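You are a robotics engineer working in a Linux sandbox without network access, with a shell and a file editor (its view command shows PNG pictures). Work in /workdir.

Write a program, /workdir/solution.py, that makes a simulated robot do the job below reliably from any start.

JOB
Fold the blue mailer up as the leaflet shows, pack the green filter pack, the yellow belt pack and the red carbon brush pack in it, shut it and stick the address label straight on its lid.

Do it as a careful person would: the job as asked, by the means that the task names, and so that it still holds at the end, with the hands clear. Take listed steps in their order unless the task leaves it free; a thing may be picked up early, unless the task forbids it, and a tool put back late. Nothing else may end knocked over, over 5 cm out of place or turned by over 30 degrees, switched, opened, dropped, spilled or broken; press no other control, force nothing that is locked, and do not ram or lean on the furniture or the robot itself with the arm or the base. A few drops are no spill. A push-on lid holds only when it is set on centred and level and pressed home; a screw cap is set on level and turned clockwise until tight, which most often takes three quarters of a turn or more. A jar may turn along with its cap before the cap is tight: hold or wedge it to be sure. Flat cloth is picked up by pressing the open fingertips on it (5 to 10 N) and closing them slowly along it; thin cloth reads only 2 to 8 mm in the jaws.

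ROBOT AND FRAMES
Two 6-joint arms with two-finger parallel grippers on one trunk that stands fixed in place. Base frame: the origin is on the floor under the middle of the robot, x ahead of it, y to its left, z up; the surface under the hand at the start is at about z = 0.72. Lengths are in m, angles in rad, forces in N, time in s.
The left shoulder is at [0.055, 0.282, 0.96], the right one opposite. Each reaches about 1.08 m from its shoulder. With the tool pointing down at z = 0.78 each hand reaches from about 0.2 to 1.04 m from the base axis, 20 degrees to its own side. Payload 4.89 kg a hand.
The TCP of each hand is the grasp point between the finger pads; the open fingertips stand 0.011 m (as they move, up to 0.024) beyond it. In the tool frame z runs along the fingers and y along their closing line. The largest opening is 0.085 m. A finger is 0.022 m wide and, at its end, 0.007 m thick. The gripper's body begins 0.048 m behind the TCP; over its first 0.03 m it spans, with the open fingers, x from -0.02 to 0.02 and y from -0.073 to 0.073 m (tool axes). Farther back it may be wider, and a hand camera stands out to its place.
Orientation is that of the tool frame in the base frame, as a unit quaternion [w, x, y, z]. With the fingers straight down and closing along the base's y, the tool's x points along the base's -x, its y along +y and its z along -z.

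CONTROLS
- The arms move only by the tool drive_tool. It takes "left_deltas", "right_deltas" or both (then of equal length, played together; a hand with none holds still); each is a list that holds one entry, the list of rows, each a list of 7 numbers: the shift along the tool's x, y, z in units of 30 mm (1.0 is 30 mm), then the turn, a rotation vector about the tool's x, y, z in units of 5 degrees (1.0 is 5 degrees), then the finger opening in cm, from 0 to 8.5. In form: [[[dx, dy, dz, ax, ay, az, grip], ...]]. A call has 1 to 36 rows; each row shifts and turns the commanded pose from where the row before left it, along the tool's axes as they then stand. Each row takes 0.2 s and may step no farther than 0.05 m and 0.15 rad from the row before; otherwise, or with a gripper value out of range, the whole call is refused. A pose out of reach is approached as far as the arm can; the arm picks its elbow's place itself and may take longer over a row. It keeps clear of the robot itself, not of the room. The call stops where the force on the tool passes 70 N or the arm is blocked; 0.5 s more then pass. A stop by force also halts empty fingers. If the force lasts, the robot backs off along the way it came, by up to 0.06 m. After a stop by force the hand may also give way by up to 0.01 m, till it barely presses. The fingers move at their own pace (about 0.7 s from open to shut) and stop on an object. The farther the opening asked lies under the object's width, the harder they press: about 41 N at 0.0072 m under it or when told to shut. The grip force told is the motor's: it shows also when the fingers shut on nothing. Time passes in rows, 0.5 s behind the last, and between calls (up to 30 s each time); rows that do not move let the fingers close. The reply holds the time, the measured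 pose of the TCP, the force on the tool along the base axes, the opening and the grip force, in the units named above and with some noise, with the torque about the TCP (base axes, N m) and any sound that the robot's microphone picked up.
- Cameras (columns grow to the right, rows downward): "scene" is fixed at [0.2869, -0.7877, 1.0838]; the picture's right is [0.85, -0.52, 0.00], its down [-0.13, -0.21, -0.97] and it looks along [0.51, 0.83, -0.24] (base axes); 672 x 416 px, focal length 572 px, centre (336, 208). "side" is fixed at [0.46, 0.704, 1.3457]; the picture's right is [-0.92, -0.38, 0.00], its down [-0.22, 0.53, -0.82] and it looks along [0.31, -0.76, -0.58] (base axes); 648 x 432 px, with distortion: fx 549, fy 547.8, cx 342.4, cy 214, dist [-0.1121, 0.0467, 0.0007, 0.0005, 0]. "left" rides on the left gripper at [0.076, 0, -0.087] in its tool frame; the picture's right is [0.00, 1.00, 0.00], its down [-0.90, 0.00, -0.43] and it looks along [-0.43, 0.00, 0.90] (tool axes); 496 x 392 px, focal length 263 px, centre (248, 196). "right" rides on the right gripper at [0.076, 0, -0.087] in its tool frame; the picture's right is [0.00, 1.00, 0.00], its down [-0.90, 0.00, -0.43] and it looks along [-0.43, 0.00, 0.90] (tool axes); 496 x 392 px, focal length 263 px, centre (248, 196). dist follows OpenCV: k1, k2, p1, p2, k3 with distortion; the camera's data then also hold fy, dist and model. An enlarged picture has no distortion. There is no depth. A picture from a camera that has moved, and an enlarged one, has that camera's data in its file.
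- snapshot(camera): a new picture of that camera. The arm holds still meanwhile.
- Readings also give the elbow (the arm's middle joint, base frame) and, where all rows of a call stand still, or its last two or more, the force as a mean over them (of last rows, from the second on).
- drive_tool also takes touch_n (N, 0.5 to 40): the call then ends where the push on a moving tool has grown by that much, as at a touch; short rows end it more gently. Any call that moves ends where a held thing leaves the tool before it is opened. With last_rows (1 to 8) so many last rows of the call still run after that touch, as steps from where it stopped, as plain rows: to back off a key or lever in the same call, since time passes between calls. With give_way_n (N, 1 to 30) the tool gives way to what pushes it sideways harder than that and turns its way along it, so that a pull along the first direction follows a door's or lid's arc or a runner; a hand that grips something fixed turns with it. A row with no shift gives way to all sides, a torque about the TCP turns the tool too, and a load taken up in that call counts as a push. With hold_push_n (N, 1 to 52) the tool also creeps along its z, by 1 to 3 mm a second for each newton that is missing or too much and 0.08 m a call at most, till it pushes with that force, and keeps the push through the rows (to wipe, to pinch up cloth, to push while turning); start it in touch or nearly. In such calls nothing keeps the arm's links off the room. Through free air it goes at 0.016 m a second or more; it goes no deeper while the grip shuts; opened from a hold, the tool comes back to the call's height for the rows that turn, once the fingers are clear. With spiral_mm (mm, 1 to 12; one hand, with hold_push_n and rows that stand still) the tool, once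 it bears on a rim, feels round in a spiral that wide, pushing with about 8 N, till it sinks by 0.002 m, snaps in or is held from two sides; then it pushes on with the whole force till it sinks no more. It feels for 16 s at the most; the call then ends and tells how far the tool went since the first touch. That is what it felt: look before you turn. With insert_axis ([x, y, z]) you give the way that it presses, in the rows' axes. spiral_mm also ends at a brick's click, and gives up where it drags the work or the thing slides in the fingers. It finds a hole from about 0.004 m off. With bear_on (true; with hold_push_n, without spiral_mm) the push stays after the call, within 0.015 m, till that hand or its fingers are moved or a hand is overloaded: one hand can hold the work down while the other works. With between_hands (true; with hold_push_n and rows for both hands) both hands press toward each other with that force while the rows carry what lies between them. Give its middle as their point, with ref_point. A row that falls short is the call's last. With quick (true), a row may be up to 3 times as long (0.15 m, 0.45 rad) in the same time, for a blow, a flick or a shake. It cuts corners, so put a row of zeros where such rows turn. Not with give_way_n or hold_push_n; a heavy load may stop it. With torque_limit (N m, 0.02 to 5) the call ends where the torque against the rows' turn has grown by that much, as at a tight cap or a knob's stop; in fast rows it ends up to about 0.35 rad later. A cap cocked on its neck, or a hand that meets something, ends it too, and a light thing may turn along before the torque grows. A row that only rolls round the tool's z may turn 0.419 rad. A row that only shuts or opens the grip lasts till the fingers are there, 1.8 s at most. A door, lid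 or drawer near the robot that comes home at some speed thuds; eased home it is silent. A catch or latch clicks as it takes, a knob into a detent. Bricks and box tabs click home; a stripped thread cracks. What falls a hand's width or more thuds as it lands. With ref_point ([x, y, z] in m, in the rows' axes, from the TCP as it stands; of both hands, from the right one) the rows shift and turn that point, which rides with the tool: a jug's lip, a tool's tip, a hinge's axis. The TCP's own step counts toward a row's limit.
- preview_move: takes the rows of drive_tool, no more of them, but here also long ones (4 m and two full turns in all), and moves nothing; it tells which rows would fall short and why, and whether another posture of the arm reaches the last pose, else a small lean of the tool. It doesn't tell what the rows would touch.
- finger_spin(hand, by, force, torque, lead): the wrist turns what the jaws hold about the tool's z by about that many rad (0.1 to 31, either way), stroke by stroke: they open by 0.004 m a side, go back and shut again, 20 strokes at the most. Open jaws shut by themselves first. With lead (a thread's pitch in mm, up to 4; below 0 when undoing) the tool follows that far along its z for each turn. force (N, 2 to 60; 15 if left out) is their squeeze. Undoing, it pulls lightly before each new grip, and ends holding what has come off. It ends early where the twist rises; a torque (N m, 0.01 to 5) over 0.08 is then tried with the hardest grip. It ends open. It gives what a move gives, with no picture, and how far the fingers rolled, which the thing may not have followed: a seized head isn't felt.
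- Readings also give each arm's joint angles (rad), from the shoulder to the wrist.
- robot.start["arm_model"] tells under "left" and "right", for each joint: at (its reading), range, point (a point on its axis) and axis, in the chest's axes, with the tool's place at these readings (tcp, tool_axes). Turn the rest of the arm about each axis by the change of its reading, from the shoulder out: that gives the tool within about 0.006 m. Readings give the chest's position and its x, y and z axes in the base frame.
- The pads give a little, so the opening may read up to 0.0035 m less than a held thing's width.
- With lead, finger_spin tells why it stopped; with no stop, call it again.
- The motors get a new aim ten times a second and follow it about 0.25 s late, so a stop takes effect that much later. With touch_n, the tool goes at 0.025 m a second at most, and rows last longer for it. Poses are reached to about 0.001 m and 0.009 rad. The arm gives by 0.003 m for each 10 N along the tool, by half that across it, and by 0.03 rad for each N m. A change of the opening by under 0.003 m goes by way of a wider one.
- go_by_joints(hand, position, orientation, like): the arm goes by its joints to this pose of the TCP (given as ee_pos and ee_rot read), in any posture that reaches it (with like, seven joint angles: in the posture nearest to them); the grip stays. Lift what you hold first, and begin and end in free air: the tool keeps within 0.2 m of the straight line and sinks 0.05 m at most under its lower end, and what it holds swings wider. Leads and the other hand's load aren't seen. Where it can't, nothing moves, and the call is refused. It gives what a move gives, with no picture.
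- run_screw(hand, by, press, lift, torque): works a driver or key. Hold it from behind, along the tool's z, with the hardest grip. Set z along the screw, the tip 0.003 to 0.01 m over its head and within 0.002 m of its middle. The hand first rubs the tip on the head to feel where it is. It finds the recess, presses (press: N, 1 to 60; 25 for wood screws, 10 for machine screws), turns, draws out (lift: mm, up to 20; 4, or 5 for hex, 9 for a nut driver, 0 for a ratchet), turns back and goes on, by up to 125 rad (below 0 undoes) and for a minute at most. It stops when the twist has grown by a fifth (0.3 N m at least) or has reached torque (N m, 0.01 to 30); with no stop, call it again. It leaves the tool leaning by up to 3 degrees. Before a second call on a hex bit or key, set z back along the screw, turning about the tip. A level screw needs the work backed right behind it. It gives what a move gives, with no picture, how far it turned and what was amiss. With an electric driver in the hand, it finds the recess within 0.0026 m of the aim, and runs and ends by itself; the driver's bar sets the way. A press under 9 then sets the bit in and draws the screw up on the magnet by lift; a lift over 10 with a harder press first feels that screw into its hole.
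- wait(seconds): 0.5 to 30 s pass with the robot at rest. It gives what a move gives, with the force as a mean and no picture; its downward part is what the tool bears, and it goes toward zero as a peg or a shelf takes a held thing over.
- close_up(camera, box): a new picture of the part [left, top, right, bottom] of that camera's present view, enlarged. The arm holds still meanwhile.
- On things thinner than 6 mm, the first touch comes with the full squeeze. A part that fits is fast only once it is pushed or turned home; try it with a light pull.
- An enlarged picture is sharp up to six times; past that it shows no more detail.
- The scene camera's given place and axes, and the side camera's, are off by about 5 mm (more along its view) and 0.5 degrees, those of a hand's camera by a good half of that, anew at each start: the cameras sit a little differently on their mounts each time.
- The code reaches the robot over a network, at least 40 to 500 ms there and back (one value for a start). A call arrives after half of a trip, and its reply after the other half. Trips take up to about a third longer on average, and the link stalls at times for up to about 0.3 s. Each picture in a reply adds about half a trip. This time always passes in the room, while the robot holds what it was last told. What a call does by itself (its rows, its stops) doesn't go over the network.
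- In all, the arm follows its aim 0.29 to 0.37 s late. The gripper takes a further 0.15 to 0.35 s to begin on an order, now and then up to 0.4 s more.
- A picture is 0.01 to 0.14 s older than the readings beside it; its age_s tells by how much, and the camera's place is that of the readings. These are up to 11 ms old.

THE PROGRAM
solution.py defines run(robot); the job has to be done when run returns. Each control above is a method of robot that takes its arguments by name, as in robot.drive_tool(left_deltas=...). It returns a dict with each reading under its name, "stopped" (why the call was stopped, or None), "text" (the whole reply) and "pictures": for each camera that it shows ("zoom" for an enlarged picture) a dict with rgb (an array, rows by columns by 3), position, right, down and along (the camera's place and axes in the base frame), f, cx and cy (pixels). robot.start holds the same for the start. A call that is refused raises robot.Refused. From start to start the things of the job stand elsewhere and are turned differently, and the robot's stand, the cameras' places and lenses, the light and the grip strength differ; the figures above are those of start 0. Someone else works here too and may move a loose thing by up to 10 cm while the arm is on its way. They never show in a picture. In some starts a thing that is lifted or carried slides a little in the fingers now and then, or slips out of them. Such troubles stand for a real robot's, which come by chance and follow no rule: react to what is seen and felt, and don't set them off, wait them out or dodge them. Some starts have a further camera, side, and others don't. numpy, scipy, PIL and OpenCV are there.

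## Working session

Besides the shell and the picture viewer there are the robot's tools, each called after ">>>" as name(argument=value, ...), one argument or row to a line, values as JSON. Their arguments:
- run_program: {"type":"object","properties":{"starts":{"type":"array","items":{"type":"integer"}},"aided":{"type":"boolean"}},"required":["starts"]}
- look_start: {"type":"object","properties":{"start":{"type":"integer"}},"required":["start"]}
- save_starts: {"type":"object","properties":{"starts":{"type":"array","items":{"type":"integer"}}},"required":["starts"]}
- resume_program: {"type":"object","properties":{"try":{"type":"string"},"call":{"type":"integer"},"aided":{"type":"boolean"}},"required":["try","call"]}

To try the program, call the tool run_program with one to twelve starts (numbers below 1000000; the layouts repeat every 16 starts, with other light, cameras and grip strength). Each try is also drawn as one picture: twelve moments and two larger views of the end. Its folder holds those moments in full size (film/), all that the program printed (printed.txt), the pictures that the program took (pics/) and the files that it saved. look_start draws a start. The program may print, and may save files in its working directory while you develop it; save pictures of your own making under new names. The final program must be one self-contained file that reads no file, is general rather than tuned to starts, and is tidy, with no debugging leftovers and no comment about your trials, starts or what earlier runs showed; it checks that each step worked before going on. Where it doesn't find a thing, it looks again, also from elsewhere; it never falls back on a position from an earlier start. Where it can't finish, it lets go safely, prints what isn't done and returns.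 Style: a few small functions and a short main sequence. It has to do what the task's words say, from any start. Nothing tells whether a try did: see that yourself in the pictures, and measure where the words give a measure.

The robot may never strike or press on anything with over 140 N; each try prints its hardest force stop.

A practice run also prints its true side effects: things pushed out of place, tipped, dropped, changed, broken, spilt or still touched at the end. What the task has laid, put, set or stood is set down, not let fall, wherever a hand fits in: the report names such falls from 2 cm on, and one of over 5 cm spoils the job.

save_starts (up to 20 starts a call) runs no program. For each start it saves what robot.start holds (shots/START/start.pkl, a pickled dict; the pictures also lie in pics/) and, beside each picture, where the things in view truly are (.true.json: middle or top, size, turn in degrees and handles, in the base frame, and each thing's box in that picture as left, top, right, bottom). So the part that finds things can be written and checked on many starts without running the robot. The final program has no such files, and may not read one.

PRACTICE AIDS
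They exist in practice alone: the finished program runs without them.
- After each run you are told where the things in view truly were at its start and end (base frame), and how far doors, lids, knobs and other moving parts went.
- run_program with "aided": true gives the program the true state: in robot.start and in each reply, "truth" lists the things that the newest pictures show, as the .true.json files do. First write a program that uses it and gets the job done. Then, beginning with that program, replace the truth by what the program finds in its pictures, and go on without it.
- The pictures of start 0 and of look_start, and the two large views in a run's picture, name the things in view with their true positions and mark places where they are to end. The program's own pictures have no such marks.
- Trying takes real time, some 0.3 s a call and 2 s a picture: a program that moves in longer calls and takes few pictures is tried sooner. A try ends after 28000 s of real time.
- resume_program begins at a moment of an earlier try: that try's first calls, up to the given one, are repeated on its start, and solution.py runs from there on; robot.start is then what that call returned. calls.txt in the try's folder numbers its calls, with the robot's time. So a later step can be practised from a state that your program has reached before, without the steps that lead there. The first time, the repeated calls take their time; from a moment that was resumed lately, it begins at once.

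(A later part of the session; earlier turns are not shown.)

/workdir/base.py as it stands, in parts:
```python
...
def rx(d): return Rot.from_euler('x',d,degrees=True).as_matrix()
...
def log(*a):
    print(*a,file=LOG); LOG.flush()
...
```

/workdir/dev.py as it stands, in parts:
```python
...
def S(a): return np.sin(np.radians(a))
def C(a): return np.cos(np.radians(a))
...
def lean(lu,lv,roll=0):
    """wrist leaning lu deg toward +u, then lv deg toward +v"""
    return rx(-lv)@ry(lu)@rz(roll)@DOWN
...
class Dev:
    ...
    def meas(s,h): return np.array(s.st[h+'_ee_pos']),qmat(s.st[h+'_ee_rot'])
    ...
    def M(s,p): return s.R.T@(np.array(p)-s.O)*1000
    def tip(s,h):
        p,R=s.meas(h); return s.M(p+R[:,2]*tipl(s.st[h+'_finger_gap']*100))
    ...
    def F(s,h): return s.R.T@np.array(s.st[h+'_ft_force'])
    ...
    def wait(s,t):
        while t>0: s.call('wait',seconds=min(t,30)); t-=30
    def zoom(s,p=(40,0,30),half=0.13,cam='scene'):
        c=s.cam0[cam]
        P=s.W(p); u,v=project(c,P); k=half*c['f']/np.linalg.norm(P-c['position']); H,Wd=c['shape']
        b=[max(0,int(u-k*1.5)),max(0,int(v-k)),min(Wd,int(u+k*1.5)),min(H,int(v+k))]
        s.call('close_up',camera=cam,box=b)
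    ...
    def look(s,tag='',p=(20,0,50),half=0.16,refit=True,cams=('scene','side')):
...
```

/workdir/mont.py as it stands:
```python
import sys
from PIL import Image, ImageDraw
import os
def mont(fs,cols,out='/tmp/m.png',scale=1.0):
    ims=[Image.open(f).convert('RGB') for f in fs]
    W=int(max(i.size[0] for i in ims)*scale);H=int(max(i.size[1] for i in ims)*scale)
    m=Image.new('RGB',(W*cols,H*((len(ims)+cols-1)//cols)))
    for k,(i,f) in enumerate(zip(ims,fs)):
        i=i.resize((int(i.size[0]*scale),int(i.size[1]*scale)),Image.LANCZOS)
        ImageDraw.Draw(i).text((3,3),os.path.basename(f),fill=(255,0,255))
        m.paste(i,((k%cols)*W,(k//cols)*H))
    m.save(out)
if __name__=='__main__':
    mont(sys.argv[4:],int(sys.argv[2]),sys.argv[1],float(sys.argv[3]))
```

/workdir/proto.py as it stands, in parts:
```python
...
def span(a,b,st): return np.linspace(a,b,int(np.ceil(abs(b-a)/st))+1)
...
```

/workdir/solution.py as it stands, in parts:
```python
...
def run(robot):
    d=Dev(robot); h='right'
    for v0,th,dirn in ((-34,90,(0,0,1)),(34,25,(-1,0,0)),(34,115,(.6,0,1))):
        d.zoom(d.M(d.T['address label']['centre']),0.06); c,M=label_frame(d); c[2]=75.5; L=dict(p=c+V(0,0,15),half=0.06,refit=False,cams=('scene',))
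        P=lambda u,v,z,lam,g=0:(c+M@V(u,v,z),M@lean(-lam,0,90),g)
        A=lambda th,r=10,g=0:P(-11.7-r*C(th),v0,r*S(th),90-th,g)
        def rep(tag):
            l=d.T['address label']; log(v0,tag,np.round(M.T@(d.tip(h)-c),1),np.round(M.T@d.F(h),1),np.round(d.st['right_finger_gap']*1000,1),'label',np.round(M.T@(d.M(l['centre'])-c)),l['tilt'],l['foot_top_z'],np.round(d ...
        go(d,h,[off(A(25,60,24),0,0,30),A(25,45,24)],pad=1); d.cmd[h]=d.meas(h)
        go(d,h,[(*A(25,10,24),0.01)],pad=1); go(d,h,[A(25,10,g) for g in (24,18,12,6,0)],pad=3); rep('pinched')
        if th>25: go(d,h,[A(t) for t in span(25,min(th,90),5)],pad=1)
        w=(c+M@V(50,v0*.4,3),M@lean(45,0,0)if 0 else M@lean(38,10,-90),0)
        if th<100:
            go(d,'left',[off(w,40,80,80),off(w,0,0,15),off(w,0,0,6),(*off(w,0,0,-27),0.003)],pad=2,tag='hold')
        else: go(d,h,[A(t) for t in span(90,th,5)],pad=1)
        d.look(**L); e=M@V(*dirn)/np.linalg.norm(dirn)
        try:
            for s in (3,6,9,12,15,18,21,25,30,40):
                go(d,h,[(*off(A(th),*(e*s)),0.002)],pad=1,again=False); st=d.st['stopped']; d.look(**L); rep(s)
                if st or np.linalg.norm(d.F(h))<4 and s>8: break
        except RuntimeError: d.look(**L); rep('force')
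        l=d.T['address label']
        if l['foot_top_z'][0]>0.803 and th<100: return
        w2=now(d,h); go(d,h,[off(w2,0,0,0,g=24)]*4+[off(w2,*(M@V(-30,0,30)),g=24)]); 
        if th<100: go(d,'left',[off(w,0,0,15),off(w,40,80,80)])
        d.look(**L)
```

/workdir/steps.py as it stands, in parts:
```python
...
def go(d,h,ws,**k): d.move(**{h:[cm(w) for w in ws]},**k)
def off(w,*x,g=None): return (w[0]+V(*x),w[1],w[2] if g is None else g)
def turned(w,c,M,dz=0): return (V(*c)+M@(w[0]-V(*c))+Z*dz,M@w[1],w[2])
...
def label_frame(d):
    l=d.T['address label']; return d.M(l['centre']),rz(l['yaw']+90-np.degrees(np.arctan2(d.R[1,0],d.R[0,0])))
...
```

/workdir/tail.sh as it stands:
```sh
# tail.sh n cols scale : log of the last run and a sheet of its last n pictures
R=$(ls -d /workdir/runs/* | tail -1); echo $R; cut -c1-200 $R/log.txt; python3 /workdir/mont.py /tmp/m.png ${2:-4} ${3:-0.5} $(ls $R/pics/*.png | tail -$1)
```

```bash
cd /workdir; ./tail.sh 24 6 0.33 | grep -v ANG
```

```text
/workdir/runs/050_start7
-34 pinched [-21.7 -33.9   5.2] [-1.9 -0.1  0.6] 0.4 label [0. 0. 6.] 0 [0.795, 0.806] [ 1. -0.  0.] None
#6 t=17.1 hold L tip[  19.6 -131.2  188.9] F[-0.3  0.5  0.1] g0.0 left hand out of reach, approached as far as the arm can: row 13 (row 13: joint 3 at its e
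 as the arm can: row 13 (row 13: joint 3 at its end (1 is at the shoulder); short by 0.033 m and 0.087 rad)
right_ee_pos: [0.6835, -0.2812, 0.8311]
right_ee_rot: [0.0, 0.784, -0.621, -0.002]
right_ft_force: [0.5, -1.2, 0.2]
right_ft_torque: [-0.08, 0.0, -0.03]
right_finger_gap: 0.0004
right_gripper_force: 34.0
right_joint angles: [0.007, 0.552, 0.0, 1.707, 2.253, 1.569, -1.792]
right_elbow: [0.2822, -0.4115, 1.3221]
left joints allow a turn about the tool's z of: [2.094, -3.84]
chest position: [-0.0, -0.0001, 0.9601]
chest axes: [[1.0, -0.0001, 0.0], [0.0001, 1.0, 0.0001], [0.0, -0.0001, 1.0]]
```

```bash
cd /workdir; python3 - <<'E'
s=open('solution.py').read()
s=s.replace("w=(c+M@V(50,v0*.4,3),M@lean(45,0,0)if 0 else M@lean(38,10,-90),0)","w=(c+M@V(43,0,3),M@lean(0,30,-90),0)").replace("off(w,40,80,80)","off(w,0,80,80)").replace("(34,25,(-1,0,0)),(34,115","(-34,25,(-1,0,0)),(-34,115")
open('solution.py','w').write(s)
E
```

```text
(no output)
```

>>> run_program(
  starts=[7],
  aided=true,
)

```text
start 7: the program ran to its end; ended at 80 s after 52 calls; force stops 0; side effects: none; picture: runs/051_start7/film.png
truly, at the start (base frame, m): blue mailer middle [0.695, 0.059, 0.721], turned -80.0 degrees; green filter pack middle [0.721, 0.403, 0.729], turned 17.0 degrees; blue mailer inside top [0.699, 0.06, 0.723], turned -80.0 degrees; yellow belt pack middle [0.847, 0.412, 0.728], turned 10.0 degrees; red carbon brush pack middle [0.782, 0.307, 0.729], turned 155.0 degrees; address label middle [0.69, -0.246, 0.795], turned -77.0 degrees; blue mailer right front ear middle [0.633, -0.072, 0.721], turned to -0.0 degrees (shut 90.0, open 0.0); blue mailer left inner wall middle [0.661, 0.255, 0.721], turned to 0.0 degrees (shut 90.0, open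 0.0); blue mailer front wall middle [0.612, 0.045, 0.721], turned to 0.0 degrees (shut 90.0, open 0.0); blue mailer right outer wall middle [0.717, -0.069, 0.721], turned to -0.0 degrees (shut 90.0, open 0.0); blue mailer left wall top middle [0.667, 0.222, 0.721], turned to 0.0 degrees (shut 90.0, open 0.0); blue mailer right wall top middle [0.723, -0.103, 0.721], turned to 0.0 degrees (shut 90.0, open 0.0); blue mailer right inner wall middle [0.729, -0.137, 0.721], turned to 0.0 degrees (shut 90.0, open 0.0); label feeder middle [0.737, -0.235, 0.757], turned -77.0 degrees; blue mailer left outer wall middle [0.673, 0.187, 0.721], turned to -0.0 degrees (shut 90.0, open 0.0); blue mailer left front ear middle [0.593, 0.162, 0.721], turned to -0.0 degrees (shut 90.0, open 0.0)
truly, at the end (base frame, m): blue mailer middle [0.695, 0.059, 0.721], turned -80.0 degrees; green filter pack middle [0.721, 0.403, 0.729], turned 17.0 degrees; blue mailer inside top [0.699, 0.06, 0.723], turned -80.0 degrees; yellow belt pack middle [0.847, 0.412, 0.728], turned 10.0 degrees; red carbon brush pack middle [0.782, 0.307, 0.729], turned 155.0 degrees; address label middle [0.6, -0.252, 0.72], turned -164.0 degrees; label feeder middle [0.737, -0.236, 0.757], turned -77.0 degrees; blue mailer right inner wall middle [0.729, -0.137, 0.721], turned to 0.0 degrees (shut 90.0, open 0.0); blue mailer right wall top middle [0.723, -0.103, 0.721], turned to 0.0 degrees (shut 90.0, open 0.0); blue mailer right outer wall middle [0.717, -0.069, 0.721], turned to -0.0 degrees (shut 90.0, open 0.0); blue mailer right front ear middle [0.633, -0.072, 0.721], turned to -0.0 degrees (shut 90.0, open 0.0); blue mailer right back ear middle [0.798, -0.043, 0.721], turned to 0.0 degrees (shut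 90.0, open 0.0); blue mailer right lid wing middle [0.88, -0.021, 0.721], turned to 0.0 degrees (shut 90.0, open 0.0); blue mailer front wall middle [0.612, 0.045, 0.721], turned to 0.0 degrees (shut 90.0, open 0.0); blue mailer back wall middle [0.779, 0.074, 0.721], turned to -0.0 degrees (shut 90.0, open 0.0); blue mailer lid middle [0.861, 0.088, 0.721], turned to -0.0 degrees (shut 90.0, open 0.0)
truly, parts that move: blue mailer right front ear turns from 90 (shut) to 0 (open) degrees: -0 at the start, -0 to -0 on the way, -0 at the end; blue mailer left inner wall turns from 90 (shut) to 0 (open) degrees: 0 at the start, 0 to 0 on the way, 0 at the end; blue mailer front wall turns from 90 (shut) to 0 (open) degrees: 0 at the start, 0 to 0 on the way, 0 at the end; blue mailer right outer wall turns from 90 (shut) to 0 (open) degrees: -0 at the start, -0 to -0 on the way, -0 at the end; blue mailer left wall top turns from 90 (shut) to 0 (open) degrees: 0 at the start, 0 to 0 on the way, 0 at the end; blue mailer right wall top turns from 90 (shut) to 0 (open) degrees: 0 at the start, 0 to 0 on the way, 0 at the end; blue mailer right inner wall turns from 90 (shut) to 0 (open) degrees: 0 at the start, 0 to 0 on the way, 0 at the end; blue mailer left outer wall turns from 90 (shut) to 0 (open) degrees: -0 at the start, -0 to -0 on the way, -0 at the end
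```

```bash
cd /workdir; ./tail.sh 24 6 0.33 | grep -v ANG
```

```text
/workdir/runs/051_start7
-34 pinched [-21.8 -33.9   5.1] [-1.5  0.2  0.6] 0.4 label [0. 0. 5.] 0 [0.795, 0.806] [ 1. -0.  0.] None
#6 t=21.4 hold L tip[ -14.4 -298.5   80.5] F[-7.7  4.6 44.6] g0.0
-34 3 [-14.3 -32.3  11.8] [-1.4  2.6 -5.5] 0.4 label [-2.  5. 12.] 0 [0.795, 0.819] [-8.  3. 46.] None
-34 6 [-14.5 -32.3  11.8] [  0.6   5.4 -14. ] 0.4 label [-2.  5. 12.] 0 [0.795, 0.819] [-8.  4. 45.] None
-34 9 [-14.5 -32.3  12.1] [  2.4   5.  -21.9] 0.4 label [-2.  5. 12.] 0 [0.795, 0.82] [-9.  5. 46.] None
-34 12 [-14.6 -31.6  13.2] [  2.4   6.3 -25.7] 0.4 label [-2.  5. 13.] 0 [0.795, 0.821] [-9.  4. 46.] None
-34 15 [-14.4 -31.   14.7] [  4.2   8.4 -25.7] 0.4 label [-2.  5. 13.] 0 [0.795, 0.822] [-8.  5. 46.] None
-34 18 [-13.4 -33.7  30.1] [ 0.  -0.7  0. ] 0.4 label [ 0.  0. 20.] 25 [0.795, 0.837] [-7.  4. 45.] None
-34 pinched [-22.4 -35.2   5.4] [ 0.   0.4 -0.3] 0.4 label [-13. -10. -21.] 58 [0.735, 0.812] [ 0. -0.  0.] None
#27 t=48.6 hold L tip[ -42.4 -336.3   80.5] F[-10.9  12.3  48.4] g0.0
-34 3 [-25.6 -35.9   5.1] [ 1.5 -0.5 -0.1] 0.4 label [-14. -10. -22.] 54 [0.735, 0.811] [-12.  12.  50.] None
-34 6 [-28.7 -36.4   5.5] [-0.2  0.5  1. ] 0.4 label [-16. -11. -22.] 52 [0.736, 0.81] [-11.  12.  49.] None
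-34 9 [-31.2 -36.1   5.4] [ 0.5 -0.5 -0.3] 0.4 label [-17. -11. -22.] 49 [0.737, 0.81] [-10.  11.  49.] None
-34 pinched [-19.5 -33.6   4.7] [-0.2  0.5  0. ] 0.3 label [ -9.  -9. -76.] 1 [0.72, 0.721] [ 0. -1.  0.] None
-34 3 [ -6.2 -34.4  12.7] [ 0.7 -0.3  0.9] 0.3 label [ -9.  -9. -76.] 1 [0.72, 0.721] [-1.  0.  0.] None
-34 6 [ -4.  -34.   15.5] [ 0.7 -0.1 -0.2] 0.3 label [ -9.  -9. -76.] 1 [0.72, 0.721] [-0. -0. -1.] None
-34 9 [ -2.5 -34.2  18. ] [ 0.1  0.  -0.2] 0.3 label [ -9.  -9. -76.] 1 [0.72, 0.721] [-0. -0. -0.] None
```

```bash
cd /workdir; ls runs/051_start7/pics/*zoom.png | head -12; python3 mont.py /tmp/m.png 3 0.75 $(ls runs/051_start7/pics/*zoom.png | sed -n '2p;5p;6p;7p;8p;9p;10p;11p;12p')
```

```text
runs/051_start7/pics/001_zoom.png
runs/051_start7/pics/010_zoom.png
runs/051_start7/pics/012_zoom.png
runs/051_start7/pics/014_zoom.png
runs/051_start7/pics/016_zoom.png
runs/051_start7/pics/019_zoom.png
runs/051_start7/pics/021_zoom.png
runs/051_start7/pics/023_zoom.png
runs/051_start7/pics/027_zoom.png
runs/051_start7/pics/028_zoom.png
runs/051_start7/pics/036_zoom.png
runs/051_start7/pics/038_zoom.png
```

View /tmp/m.png

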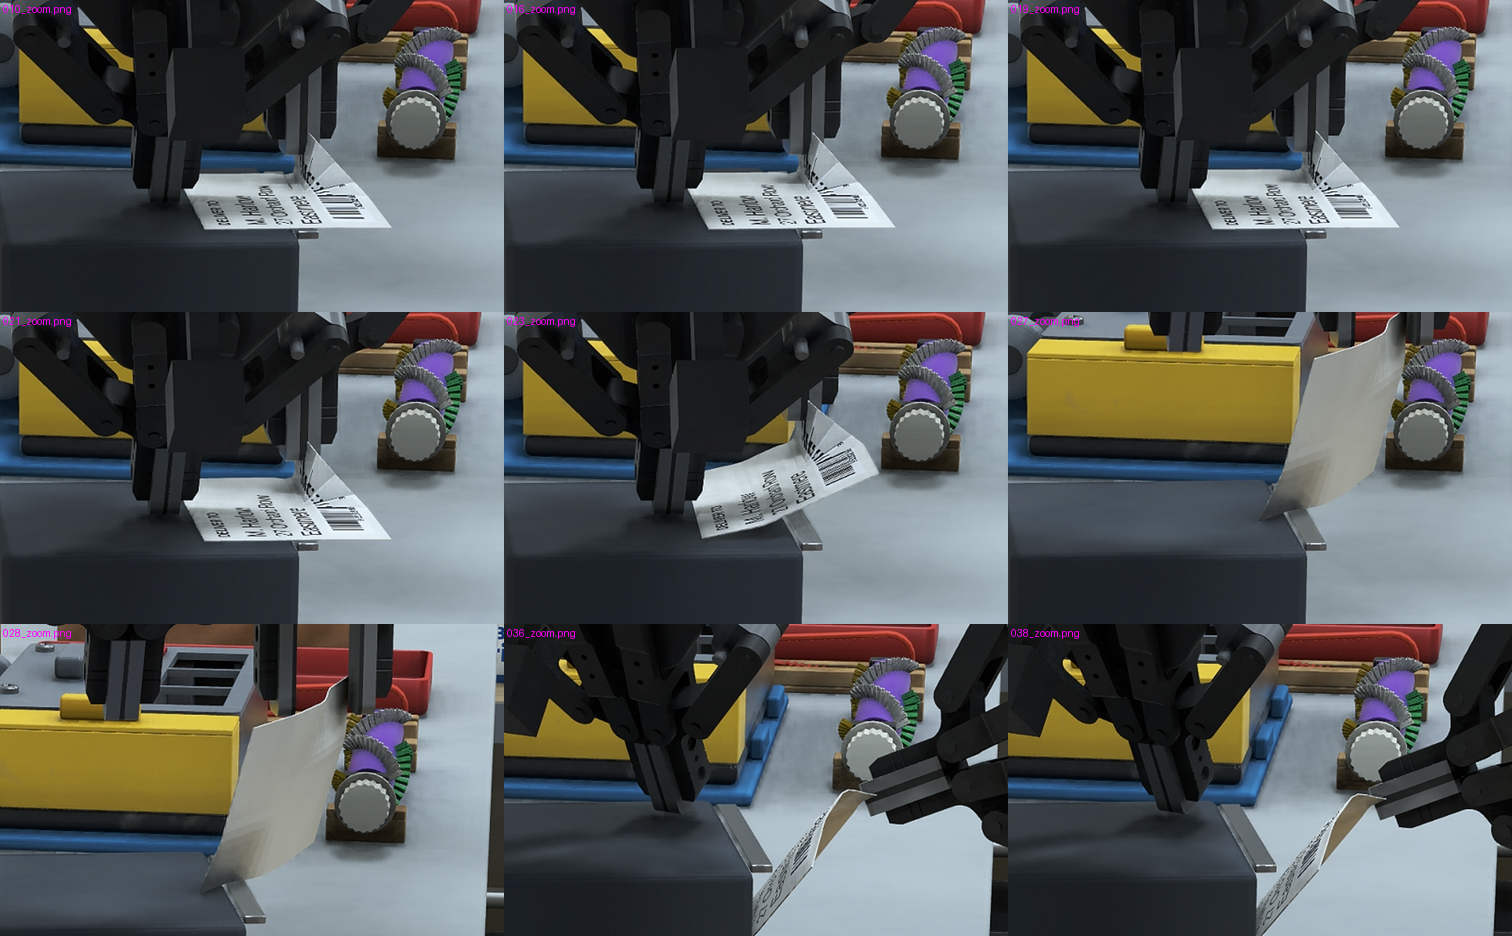

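```bash
cd /workdir
cat > solution.py <<'E'
import sys; sys.path.insert(0,'/workdir')
exec(open('/workdir/dev.py').read()); exec(open('/workdir/steps.py').read())
def run(robot):
    d=Dev(robot); h='right'; v0=-35 if d.T['address label']['centre'][0]<0.75 else 35; s=np.sign(v0)
    d.zoom(d.M(d.T['address label']['centre']),0.06); c,M=label_frame(d); c[2]=75.5; L=dict(p=c+V(0,0,15),half=0.06,refit=False,cams=('scene',))
    P=lambda u,v,z,lam,g=0:(c+M@V(u,v,z),M@lean(-lam,0,90),g)
    A=lambda th,r=10,g=0:P(-11.7-r*C(th),v0,r*S(th),90-th,g)
    def rep(tag):
        l=d.T['address label']; log(v0,tag,np.round(M.T@(d.tip(h)-c),1),np.round(M.T@d.F(h),1),np.round(M.T@d.R.T@np.array(d.st['right_ft_torque']),2),np.round(d.st['right_finger_gap']*1000,1),'label',np.round(M.T@(d.M(l['centre'])-c)),l['tilt'],l['foot_top_z'],d.st['stopped'])
    go(d,h,[off(A(25,60,24),0,0,30),A(25,45,24)],pad=1); d.cmd[h]=d.meas(h)
    go(d,h,[(*A(25,10,24),0.01)],pad=1); go(d,h,[A(25,10,g) for g in (24,18,12,6,0)],pad=3); rep('pinched')
    T=lambda a,dz=0:turned(A(25),c+M@V(0,s*22.5,0),M@rx(s*a)@M.T,dz)
    for a in (2,4,7,10,15,20,30):
        go(d,h,[T(a)],pad=1,again=False); d.look(**L); rep(a)
    for dz in (3,6,10,15,25,40,60):
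        go(d,h,[(*T(30,dz),0.003)],pad=1,again=False); d.look(**L); rep(('dz',dz))
        if np.linalg.norm(d.F(h))>12: break
E
```

```text
(no output)
```

>>> run_program(
  starts=[7],
  aided=true,
)

```text
start 7: the program ran to its end; ended at 32 s after 32 calls; force stops 0; side effects: post label is still touched; picture: runs/052_start7/film.png
truly, at the start (base frame, m): blue mailer middle [0.695, 0.059, 0.721], turned -80.0 degrees; green filter pack middle [0.721, 0.403, 0.729], turned 17.0 degrees; blue mailer inside top [0.699, 0.06, 0.723], turned -80.0 degrees; yellow belt pack middle [0.847, 0.412, 0.728], turned 10.0 degrees; red carbon brush pack middle [0.782, 0.307, 0.729], turned 155.0 degrees; address label middle [0.69, -0.246, 0.795], turned -77.0 degrees; blue mailer right front ear middle [0.633, -0.072, 0.721], turned to -0.0 degrees (shut 90.0, open 0.0); blue mailer left inner wall middle [0.661, 0.255, 0.721], turned to 0.0 degrees (shut 90.0, open 0.0); blue mailer front wall middle [0.612, 0.045, 0.721], turned to 0.0 degrees (shut 90.0, open 0.0); blue mailer right outer wall middle [0.717, -0.069, 0.721], turned to -0.0 degrees (shut 90.0, open 0.0); blue mailer left wall top middle [0.667, 0.222, 0.721], turned to 0.0 degrees (shut 90.0, open 0.0); blue mailer right wall top middle [0.723, -0.103, 0.721], turned to 0.0 degrees (shut 90.0, open 0.0); blue mailer right inner wall middle [0.729, -0.137, 0.721], turned to 0.0 degrees (shut 90.0, open 0.0); label feeder middle [0.737, -0.235, 0.757], turned -77.0 degrees; blue mailer left outer wall middle [0.673, 0.187, 0.721], turned to -0.0 degrees (shut 90.0, open 0.0); blue mailer left front ear middle [0.593, 0.162, 0.721], turned to -0.0 degrees (shut 90.0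, open 0.0)
truly, at the end (base frame, m): blue mailer middle [0.695, 0.059, 0.721], turned -80.0 degrees; green filter pack middle [0.721, 0.403, 0.729], turned 17.0 degrees; blue mailer inside top [0.699, 0.06, 0.723], turned -80.0 degrees; yellow belt pack middle [0.847, 0.412, 0.728], turned 10.0 degrees; red carbon brush pack middle [0.782, 0.307, 0.729], turned 155.0 degrees; address label middle [0.689, -0.253, 0.836], turned -73.0 degrees; label feeder middle [0.737, -0.235, 0.757], turned -77.0 degrees; blue mailer right inner wall middle [0.729, -0.137, 0.721], turned to 0.0 degrees (shut 90.0, open 0.0); blue mailer right wall top middle [0.723, -0.103, 0.721], turned to 0.0 degrees (shut 90.0, open 0.0); blue mailer right front ear middle [0.633, -0.072, 0.721], turned to -0.0 degrees (shut 90.0, open 0.0); blue mailer right outer wall middle [0.717, -0.069, 0.721], turned to -0.0 degrees (shut 90.0, open 0.0); blue mailer right back ear middle [0.798, -0.043, 0.721], turned to 0.0 degrees (shut 90.0, open 0.0); blue mailer left inner wall middle [0.661, 0.255, 0.721], turned to 0.0 degrees (shut 90.0, open 0.0); blue mailer front wall middle [0.612, 0.045, 0.721], turned to 0.0 degrees (shut 90.0, open 0.0); blue mailer left wall top middle [0.667, 0.222, 0.721], turned to 0.0 degrees (shut 90.0, open 0.0); blue mailer right lid wing middle [0.88, -0.021, 0.721], turned to 0.0 degrees (shut 90.0, open 0.0)
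truly, parts that move: blue mailer right front ear turns from 90 (shut) to 0 (open) degrees: -0 at the start, -0 to -0 on the way, -0 at the end; blue mailer left inner wall turns from 90 (shut) to 0 (open) degrees: 0 at the start, 0 to 0 on the way, 0 at the end; blue mailer front wall turns from 90 (shut) to 0 (open) degrees: 0 at the start, 0 to 0 on the way, 0 at the end; blue mailer right outer wall turns from 90 (shut) to 0 (open) degrees: -0 at the start, -0 to -0 on the way, -0 at the end; blue mailer left wall top turns from 90 (shut) to 0 (open) degrees: 0 at the start, 0 to 0 on the way, 0 at the end; blue mailer right wall top turns from 90 (shut) to 0 (open) degrees: 0 at the start, 0 to 0 on the way, 0 at the end; blue mailer right inner wall turns from 90 (shut) to 0 (open) degrees: 0 at the start, 0 to 0 on the way, 0 at the end; blue mailer left outer wall turns from 90 (shut) to 0 (open) degrees: -0 at the start, -0 to -0 on the way, -0 at the end
```

```bash
cd /workdir; ./tail.sh 12 4 0.55 | grep -v ANG
```

```text
/workdir/runs/052_start7
-35 pinched [-21.7 -35.5   5.3] [-0.7  0.1  0.6] [-0.   0.  -0.1] 0.4 label [0. 0. 5.] 0 [0.795, 0.806] None
-35 2 [-21.9 -35.5   5.7] [-0.8 -2.7  1.8] [-0.  0.  0.] 0.4 label [0. 1. 6.] 0 [0.795, 0.807] None
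-35 4 [-21.8 -35.3   6.3] [-0.5 -1.1 -0.1] [-0.  0.  0.] 0.4 label [0. 1. 6.] 0 [0.795, 0.808] None
-35 7 [-21.8 -34.9   7.4] [-0.5 -4.   3. ] [0. 0. 0.] 0.4 label [0. 1. 7.] 0 [0.795, 0.809] None
-35 10 [-21.9 -34.5   8.2] [ 0.1 -2.5  3. ] [ 0.  -0.1  0. ] 0.4 label [0. 1. 8.] 0 [0.795, 0.811] None
-35 15 [-22.  -33.8   9.9] [ 0.8 -1.5  1.8] [ 0.  -0.1  0. ] 0.4 label [0. 2. 9.] 0 [0.795, 0.813] None
-35 20 [-21.8 -33.1  11.3] [ 0.4 -3.4  5.6] [ 0.  -0.1  0.1] 0.4 label [ 1.  3. 10.] 0 [0.795, 0.815] None
-35 30 [-21.9 -30.8  14.3] [-0.6 -0.3  7.6] [ 0.1 -0.1  0.2] 0.4 label [ 1.  4. 12.] 0 [0.795, 0.819] None
-35 ('dz', 3) [-21.7 -30.6  14.3] [0.2 2.4 0.3] [ 0.1 -0.1 -0.1] 0.4 label [ 1.  5. 12.] 0 [0.795, 0.819] None
-35 ('dz', 6) [-22.2 -31.7  16.1] [-0.5  0.1  0. ] [-0.   0.1  0. ] 0.4 label [ 1.  4. 13.] 3 [0.795, 0.821] None
-35 ('dz', 10) [-21.5 -31.6  20.7] [1.2 0.  0.3] [0. 0. 0.] 0.4 label [ 2.  3. 15.] 11 [0.795, 0.826] None
-35 ('dz', 15) [-21.4 -31.5  26.1] [-0.4  0.3  0.4] [ 0. -0.  0.] 0.4 label [ 2.  3. 17.] 15 [0.795, 0.831] None
-35 ('dz', 25) [-21.3 -31.3  36.1] [0.5 0.9 0.8] [-0.  0.  0.] 0.4 label [ 2.  1. 22.] 23 [0.795, 0.841] None
-35 ('dz', 40) [-20.8 -31.3  51.9] [ 0.5 -0.4  0. ] [-0.  0. -0.] 0.4 label [ 1. -2. 31.] 34 [0.795, 0.857] None
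-35 ('dz', 60) [-20.8 -30.4  71.2] [ 0.3 -1.1  0.3] [0. 0. 0.] 0.4 label [-3. -7. 41.] 47 [0.796, 0.876] None
```

View /tmp/m.png

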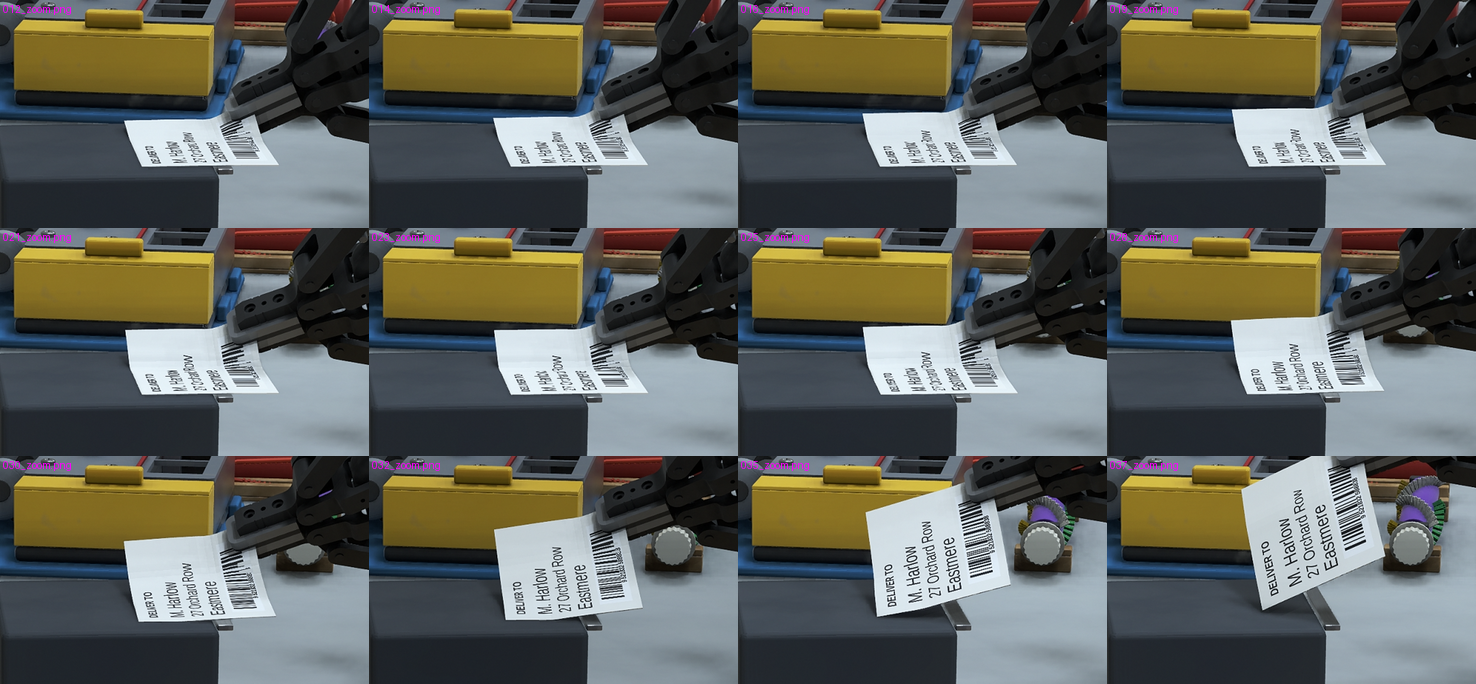

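```bash
cd /workdir
cat >> steps.py <<'E'
def flap(c,M,v0,th,r=10,g=0): return (c+M@V(-11.7-r*C(th),v0,r*S(th)),M@lean(th-90,0,90),g)
def peel(d,v0,h='right'):
    d.zoom(d.M(d.T['address label']['centre']),0.06); c,M=label_frame(d); c[2]=75.5; s=np.sign(v0)
    A=lambda th,r=10,g=0:flap(c,M,v0,th,r,g)
    go(d,h,[off(A(25,60,24),0,0,30),A(25,45,24)],pad=1); d.cmd[h]=d.meas(h)
    go(d,h,[(*A(25,10,24),0.01)],pad=1); go(d,h,[A(25,10,g) for g in (24,18,12,6,0)],pad=3)
    T=lambda a,dz=0:turned(A(25),c+M@V(0,s*22.5,0),M@rx(s*a)@M.T,dz)
    go(d,h,[T(a) for a in span(0,30,5)]+[T(30,3),T(30,6),T(30,10),T(30,16),T(30,25),T(30,45),T(30,70),T(0,100)],pad=2,tag='peeled')
E
cat > solution.py <<'E'
import sys; sys.path.insert(0,'/workdir')
exec(open('/workdir/dev.py').read()); exec(open('/workdir/steps.py').read())
def run(robot):
    d=Dev(robot); h='right'; v0=-35
    peel(d,v0)
    c=V(0,0,3.3); M=np.eye(3)
    def rep(tag,z=0,cams=('scene',)):
        d.look(p=c+V(0,0,z),half=0.07,refit=False,cams=cams)
        l=d.T['address label']; log(tag,np.round(d.tip(h)-c,1),np.round(d.F(h),1),np.round(d.st['right_finger_gap']*1000,1),'label',np.round(d.M(l['centre'])-c),l['yaw'],l['tilt'],l['foot_top_z'],d.st['stopped'])
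    go(d,h,[off(flap(c,M,v0,25),0,0,150)],pad=5); rep('hang25',140,('scene','side'))
    w=flap(c,M,v0,42)
    go(d,h,[off(w,0,0,90)],pad=5); rep('hang42',70)
    for z in (55,40,25,12,5,1):
        go(d,h,[(*off(w,0,0,z),0.004)],pad=2); rep(z,z/2)
    d.wait(2); go(d,h,[(*off(w,0,8,1),0.002)],pad=2); rep('shift')
    go(d,h,[(*off(w,0,0,1),0.002),(*off(w,0,0,15),0.002)],pad=2); rep('lift')
    go(d,h,[(*off(w,0,0,1),0.002)],pad=2)
    p=(V(5,5,3.3),lean(0,25,-90),0)
    go(d,'left',[off(p,0,60,80),off(p,0,0,15),off(p,0,0,6),(*off(p,0,0,-2),0.003)],pad=3,tag='press'); rep('pressed')
    go(d,h,[off(w,0,0,1,g=g) for g in (3,6,9,12,12,12)],pad=2); rep('opened')
    ax=-w[1][:,2]
    for s in (5,10,20,40): go(d,h,[(*off(w,*(ax*s+Z),g=12),0.003)],pad=2); rep(('back',s))
    go(d,'left',[off(p,0,0,15),off(p,0,60,80)]); go(d,h,[off(w,-40,-40,120)]); rep('end')
E
```

```text
(no output)
```

>>> run_program(
  starts=[7],
  aided=true,
)

```text
start 7: the program ran to its end; ended at 66 s after 43 calls; force stops 0; side effects: none; picture: runs/053_start7/film.png
truly, at the start (base frame, m): blue mailer middle [0.695, 0.059, 0.721], turned -80.0 degrees; green filter pack middle [0.721, 0.403, 0.729], turned 17.0 degrees; blue mailer inside top [0.699, 0.06, 0.723], turned -80.0 degrees; yellow belt pack middle [0.847, 0.412, 0.728], turned 10.0 degrees; red carbon brush pack middle [0.782, 0.307, 0.729], turned 155.0 degrees; address label middle [0.69, -0.246, 0.795], turned -77.0 degrees; blue mailer right front ear middle [0.633, -0.072, 0.721], turned to -0.0 degrees (shut 90.0, open 0.0); blue mailer left inner wall middle [0.661, 0.255, 0.721], turned to 0.0 degrees (shut 90.0, open 0.0); blue mailer front wall middle [0.612, 0.045, 0.721], turned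 to 0.0 degrees (shut 90.0, open 0.0); blue mailer right outer wall middle [0.717, -0.069, 0.721], turned to -0.0 degrees (shut 90.0, open 0.0); blue mailer left wall top middle [0.667, 0.222, 0.721], turned to 0.0 degrees (shut 90.0, open 0.0); blue mailer right wall top middle [0.723, -0.103, 0.721], turned to 0.0 degrees (shut 90.0, open 0.0); blue mailer right inner wall middle [0.729, -0.137, 0.721], turned to 0.0 degrees (shut 90.0, open 0.0); label feeder middle [0.737, -0.235, 0.757], turned -77.0 degrees; blue mailer left outer wall middle [0.673, 0.187, 0.721], turned to -0.0 degrees (shut 90.0, open 0.0); blue mailer left front ear middle [0.593, 0.162, 0.721], turned to -0.0 degrees (shut 90.0, open 0.0)
truly, at the end (base frame, m): blue mailer middle [0.695, 0.059, 0.722], turned -80.0 degrees; green filter pack middle [0.721, 0.403, 0.729], turned 17.0 degrees; blue mailer inside top [0.699, 0.06, 0.723], turned -80.0 degrees; yellow belt pack middle [0.847, 0.412, 0.728], turned 10.0 degrees; red carbon brush pack middle [0.782, 0.307, 0.729], turned 155.0 degrees; address label middle [0.696, 0.059, 0.724], turned -81.0 degrees; blue mailer left outer wall middle [0.673, 0.187, 0.722], turned to 0.1 degrees (shut 90.0, open 0.0); blue mailer left back ear middle [0.757, 0.19, 0.722], turned to 0.0 degrees (shut 90.0, open 0.0); blue mailer left wall top middle [0.667, 0.222, 0.722], turned to -0.0 degrees (shut 90.0, open 0.0); blue mailer left front ear middle [0.593, 0.162, 0.722], turned to 0.0 degrees (shut 90.0, open 0.0); blue mailer back wall middle [0.779, 0.073, 0.721], turned to 0.0 degrees (shut 90.0, open 0.0); blue mailer right front ear middle [0.633, -0.072, 0.722], turned to 0.0 degrees (shut 90.0, open 0.0); blue mailer front wall middle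 [0.612, 0.045, 0.722], turned to 0.0 degrees (shut 90.0, open 0.0); blue mailer left inner wall middle [0.661, 0.255, 0.722], turned to -0.0 degrees (shut 90.0, open 0.0); blue mailer right outer wall middle [0.717, -0.069, 0.722], turned to 0.0 degrees (shut 90.0, open 0.0); blue mailer right wall top middle [0.723, -0.103, 0.722], turned to -0.0 degrees (shut 90.0, open 0.0)
truly, parts that move: blue mailer right front ear turns from 90 (shut) to 0 (open) degrees: -0 at the start, -0 to -0 on the way, 0 at the end; blue mailer left inner wall turns from 90 (shut) to 0 (open) degrees: 0 at the start, 0 to 0 on the way, -0 at the end; blue mailer front wall turns from 90 (shut) to 0 (open) degrees: 0 at the start, 0 to 0 on the way, 0 at the end; blue mailer right outer wall turns from 90 (shut) to 0 (open) degrees: -0 at the start, -0 to -0 on the way, 0 at the end; blue mailer left wall top turns from 90 (shut) to 0 (open) degrees: 0 at the start, 0 to 0 on the way, -0 at the end; blue mailer right wall top turns from 90 (shut) to 0 (open) degrees: 0 at the start, 0 to 0 on the way, -0 at the end; blue mailer right inner wall turns from 90 (shut) to 0 (open) degrees: 0 at the start, 0 to 0 on the way, -0 at the end; blue mailer left outer wall turns from 90 (shut) to 0 (open) degrees: -0 at the start, -0 to 0.1 on the way, 0.1 at the end
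```

```bash
cd /workdir; ./tail.sh 18 5 0.45 | grep -v ANG
```

```text
/workdir/runs/053_start7
#5 t=14.6 peeled R tip[ -76.1 -337.2  180.7] F[-0.4  0.2  1.2] g0.4
hang25 [-20.3 -36.3 156.6] [-0.2 -0.8 -0.1] 0.4 label [ -3.  -1. 142.] -76.0 34 [0.842, 0.888] None
hang42 [-18.9 -34.7  98.1] [ 0.2 -0.3  0.6] 0.4 label [-5. -0. 80.] -76.0 48 [0.775, 0.831] None
55 [-18.9 -34.9  63.5] [ 0.  -0.4  0.5] 0.4 label [-6.  0. 45.] -76.0 48 [0.74, 0.797] None
40 [-19.8 -35.5  48.3] [-0.3 -0.8 -0.5] 0.4 label [-6.  0. 30.] -76.0 48 [0.725, 0.782] None
25 [-18.4 -35.5  33.3] [ 0.1  0.5 -0.4] 0.4 label [-1.  0. 21.] -80.0 34 [0.723, 0.765] None
12 [-19.1 -35.2  19.8] [-0.6 -0.2  0.1] 0.4 label [ 1.  1. 14.] -80.0 18 [0.723, 0.752] None
5 [-19.  -35.3  12.7] [ 1.  -0.5 -0.8] 0.4 label [ 1.  1. 11.] -80.0 10 [0.723, 0.745] None
1 [-19.3 -35.3   8.6] [-0.6  1.3 -0.8] 0.4 label [1. 1. 9.] -81.0 0 [0.724, 0.74] None
shift [-19.1 -27.1   8.9] [-0.1  0.2 -0.4] 0.4 label [ 2.  9. 10.] -81.0 0 [0.724, 0.741] None
lift [-18.9 -34.8  23.2] [ 0.3  0.5 -0.2] 0.4 label [ 1.  1. 23.] -81.0 3 [0.736, 0.755] None
#29 t=50.2 press L tip[4.2 3.6 8.1] F[-3.7 -1.5 15.8] g0.0
pressed [-19.2 -35.6   7.7] [ 1.3 -1.1 -7. ] 0.4 label [1. 1. 8.] -81.0 0 [0.723, 0.74] None
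opened [-19.7 -35.2   8.3] [1.  0.2 2.3] 12.3 label [ 1. -0.  6.] -81.0 0 [0.723, 0.735] None
('back', 5) [-22.7 -34.5  12.3] [-0.7  0.3 -0.3] 12.3 label [ 1. -0.  6.] -81.0 0 [0.723, 0.736] None
('back', 10) [-27.  -35.3  15.7] [-0.3 -0.6  0.4] 12.3 label [ 1. -0.  6.] -81.0 0 [0.723, 0.734] None
('back', 20) [-34.5 -35.2  22.6] [ 0.2 -0.2 -0.9] 12.3 label [ 1. -0.  1.] -81.0 0 [0.723, 0.725] None
('back', 40) [-49.6 -34.8  36.6] [-0.1 -0.1 -0.8] 12.3 label [ 1. -0.  1.] -81.0 0 [0.723, 0.725] None
end [-58.5 -75.  128.1] [ 0.7 -0.1  0.6] 0.0 label [ 1. -0.  1.] -81.0 0 [0.723, 0.725] None
```

View /tmp/m.png

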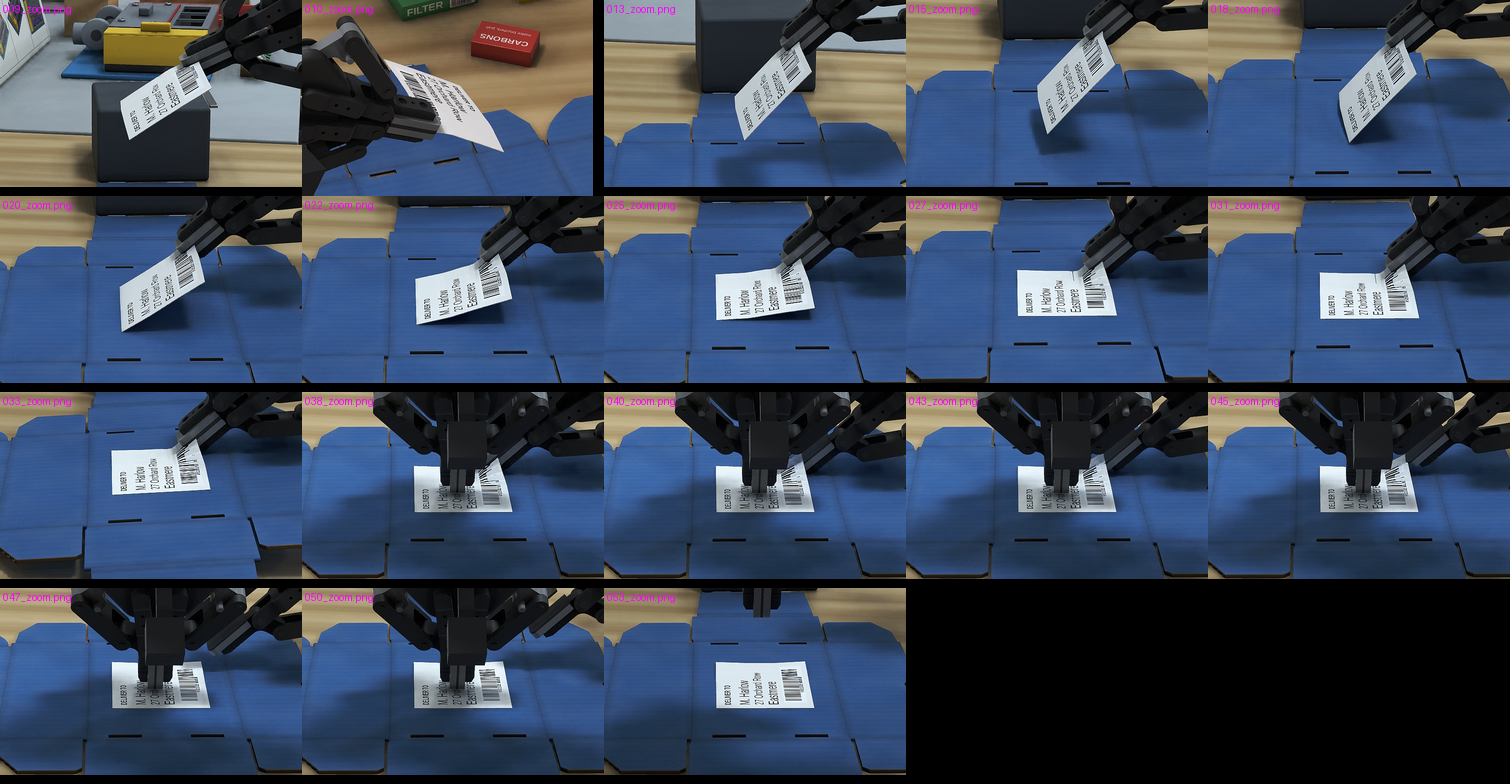

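```bash
cd /workdir; cat top.py lay.py kin.py; python3 lay.py; ls /tmp/*.png
```

```text
import pickle,numpy as np,cv2,sys
from lay import layout
def ortho(cam,xs,ys,z=0.72):
    X,Y=np.meshgrid(xs,ys,indexing='ij'); P=np.stack([X,Y,0*X+z],-1)-np.array(cam['position'])
    d=P@np.array(cam['along']); a=P@np.array(cam['right'])/d; b=P@np.array(cam['down'])/d
    if cam.get('dist') is not None and len(cam['dist']):
        k1,k2=cam['dist'][:2]; r=a*a+b*b; k=1+k1*r+k2*r*r; a,b=a*k,b*k
    u=cam['cx']+cam['f']*a; v=cam['cy']+cam.get('fy',cam['f'])*b
    H,W=cam['rgb'].shape[:2]; ok=(d>0)&(u>=0)&(u<W-1)&(v>=0)&(v<H-1)
    return cv2.remap(cam['rgb'],u.astype('f4'),v.astype('f4'),cv2.INTER_LINEAR),ok
if __name__=='__main__':
    xs=np.arange(1.35,0.3,-0.003); ys=np.arange(0.65,-0.65,-0.003); tiles=[]
    for s in range(16):
        st=pickle.load(open(f'shots/{s}/start.pkl','rb')); im=np.zeros((len(xs),len(ys),3),'u1')
        for c in ('scene','side'):
            if c in st['pictures']:
                a,ok=ortho(st['pictures'][c],xs,ys); im[ok]=a[ok]
        im=np.ascontiguousarray(im[...,::-1]); th,O,R=layout(s)
        px=lambda p:(int((0.65-p[1])/0.003),int((1.35-p[0])/0.003))
        def box(c,yaw,sz,col):
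            a=np.radians(yaw); M=np.array([[np.cos(a),-np.sin(a)],[np.sin(a),np.cos(a)]])
            cv2.polylines(im,[np.array([px(np.array(c[:2])+M@(np.array(k)*sz[:2])/2) for k in((1,1),(1,-1),(-1,-1),(-1,1))])],True,col,1)
        box(th['fc'],th['address label']['yaw'],np.array([.12,.118]),(0,0,255)); box(th['address label']['centre'],th['address label']['yaw'],np.array([.09,.07]),(255,255,255))
        cv2.putText(im,f"{s} {'side' if 'side' in st['pictures'] else ''}",(5,20),0,0.6,(255,0,255),2); tiles.append(im)
    cv2.imwrite('/tmp/m.png',np.vstack([np.hstack(tiles[i:i+4]) for i in range(0,16,4)]))
import json,glob,numpy as np
def layout(s):
    th={}
    for f in glob.glob(f'/workdir/shots/{s}/pics/*.true.json'):
        for t in json.load(open(f))['things']: th[t['name']]=t
    m=th['blue mailer']; a=np.radians(m['yaw']+90); R=np.array([[np.cos(a),-np.sin(a)],[np.sin(a),np.cos(a)]])
    l=th['address label']; b=np.radians(l['yaw']+90)
    th['fc']=np.array(l['centre'][:2])+0.048*np.array([np.cos(b),np.sin(b)])
    return th,np.array(m['centre'][:2]),R
if __name__=='__main__':
  for s in range(16):
    th,O,R=layout(s); y=th['blue mailer']['yaw']
    f=lambda c:(R.T@(np.array(c[:2])-O)*1000).round().astype(int)
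    print(s,O,int(y+90),'feeder',f(th['fc']),int(th['address label']['yaw']-y),*[f(th[n]['centre']) for n in ('green filter pack','yellow belt pack','red carbon brush pack')])
import numpy as np, pickle
from scipy.spatial.transform import Rotation as Rot
from scipy.optimize import least_squares
AM=pickle.load(open('/workdir/shots/0/start.pkl','rb'))['arm_model']
J=[0,1,3,4,5,6]
def fk(h,q,full=False):
    m=AM[h]; R=np.eye(3); t=np.zeros(3); pts=[]
    for k,j in enumerate(J):
        a=np.array(m['axis'][j]); a/=np.linalg.norm(a); p=np.array(m['point'][j])
        pts.append(R@p+t+[0,0,.96])
        Rj=Rot.from_rotvec(a*(q[k]-m['at'][j])).as_matrix()
        t=R@(p-Rj@p)+t; R=R@Rj
    P=R@np.array(m['tcp'])+t+[0,0,.96]; Rt=R@np.array(m['tool_axes']).T
    return (P,Rt,pts) if full else (P,Rt)
def ik(h,P,R,q0=None):
    m=AM[h]; q0=np.array([m['at'][j] for j in J]) if q0 is None else q0
    lo=[m['range'][j][0] for j in J]; hi=[m['range'][j][1] for j in J]
    def f(q):
        p,r=fk(h,q); return np.r_[p-P,0.3*Rot.from_matrix(r@R.T).as_rotvec()]
    s=least_squares(f,np.clip(q0,np.array(lo)+1e-4,np.array(hi)-1e-4),bounds=(lo,hi)); return s.x,np.linalg.norm(s.fun)
0 [ 0.676 -0.041] -2 feeder [ 178 -288] -36 [ 65 310] [247 317] [222 197]
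1 [ 0.741 -0.013] 21 feeder [ 125 -305] -31 [ 85 282] [210 169] [242 245]
2 [0.745 0.058] -37 feeder [ 323 -209] 32 [-152  276] [ 21 263] [171 212]
3 [0.711 0.025] -24 feeder [ 350 -183] 20 [-93 274] [154 426] [154 260]
4 [ 0.684 -0.075] 6 feeder [ 251 -333] -10 [ 39 327] [189 319] [257 186]
5 [ 0.717 -0.102] 0 feeder [ 173 -225] 37 [192 266] [-55 355] [251 163]
6 [0.751 0.047] -38 feeder [ 311 -158] 59 [-244  128] [-105  318] [  0 298]
7 [0.695 0.059] 10 feeder [ -10 -297] 3 [ 85 334] [211 321] [129 229]
8 [0.763 0.055] -6 feeder [ 322 -261] 17 [-42 368] [250 351] [176 248]
9 [ 0.727 -0.053] -9 feeder [ 278 -290] 22 [-30 302] [116 321] [252 186]
10 [0.719 0.02 ] -19 feeder [ 424 -219] 5 [ 31 328] [162 330] [126 225]
11 [ 0.648 -0.106] 13 feeder [ 280 -246] 28 [-124  291] [ 97 437] [113 319]
12 [ 0.576 -0.161] 33 feeder [ 253 -233] -5 [236 313] [138 214] [-86 290]
13 [ 0.757 -0.003] -11 feeder [ 240 -251] 3 [-98 262] [113 340] [-78 361]
14 [0.732 0.098] 16 feeder [  -9 -333] -39 [224 277] [ 33 345] [145 191]
15 [ 0.713 -0.056] 11 feeder [ 126 -368] -11 [111 256] [326 262] [323 137]
/tmp/m.png
/tmp/m2.png
/tmp/n.png
```

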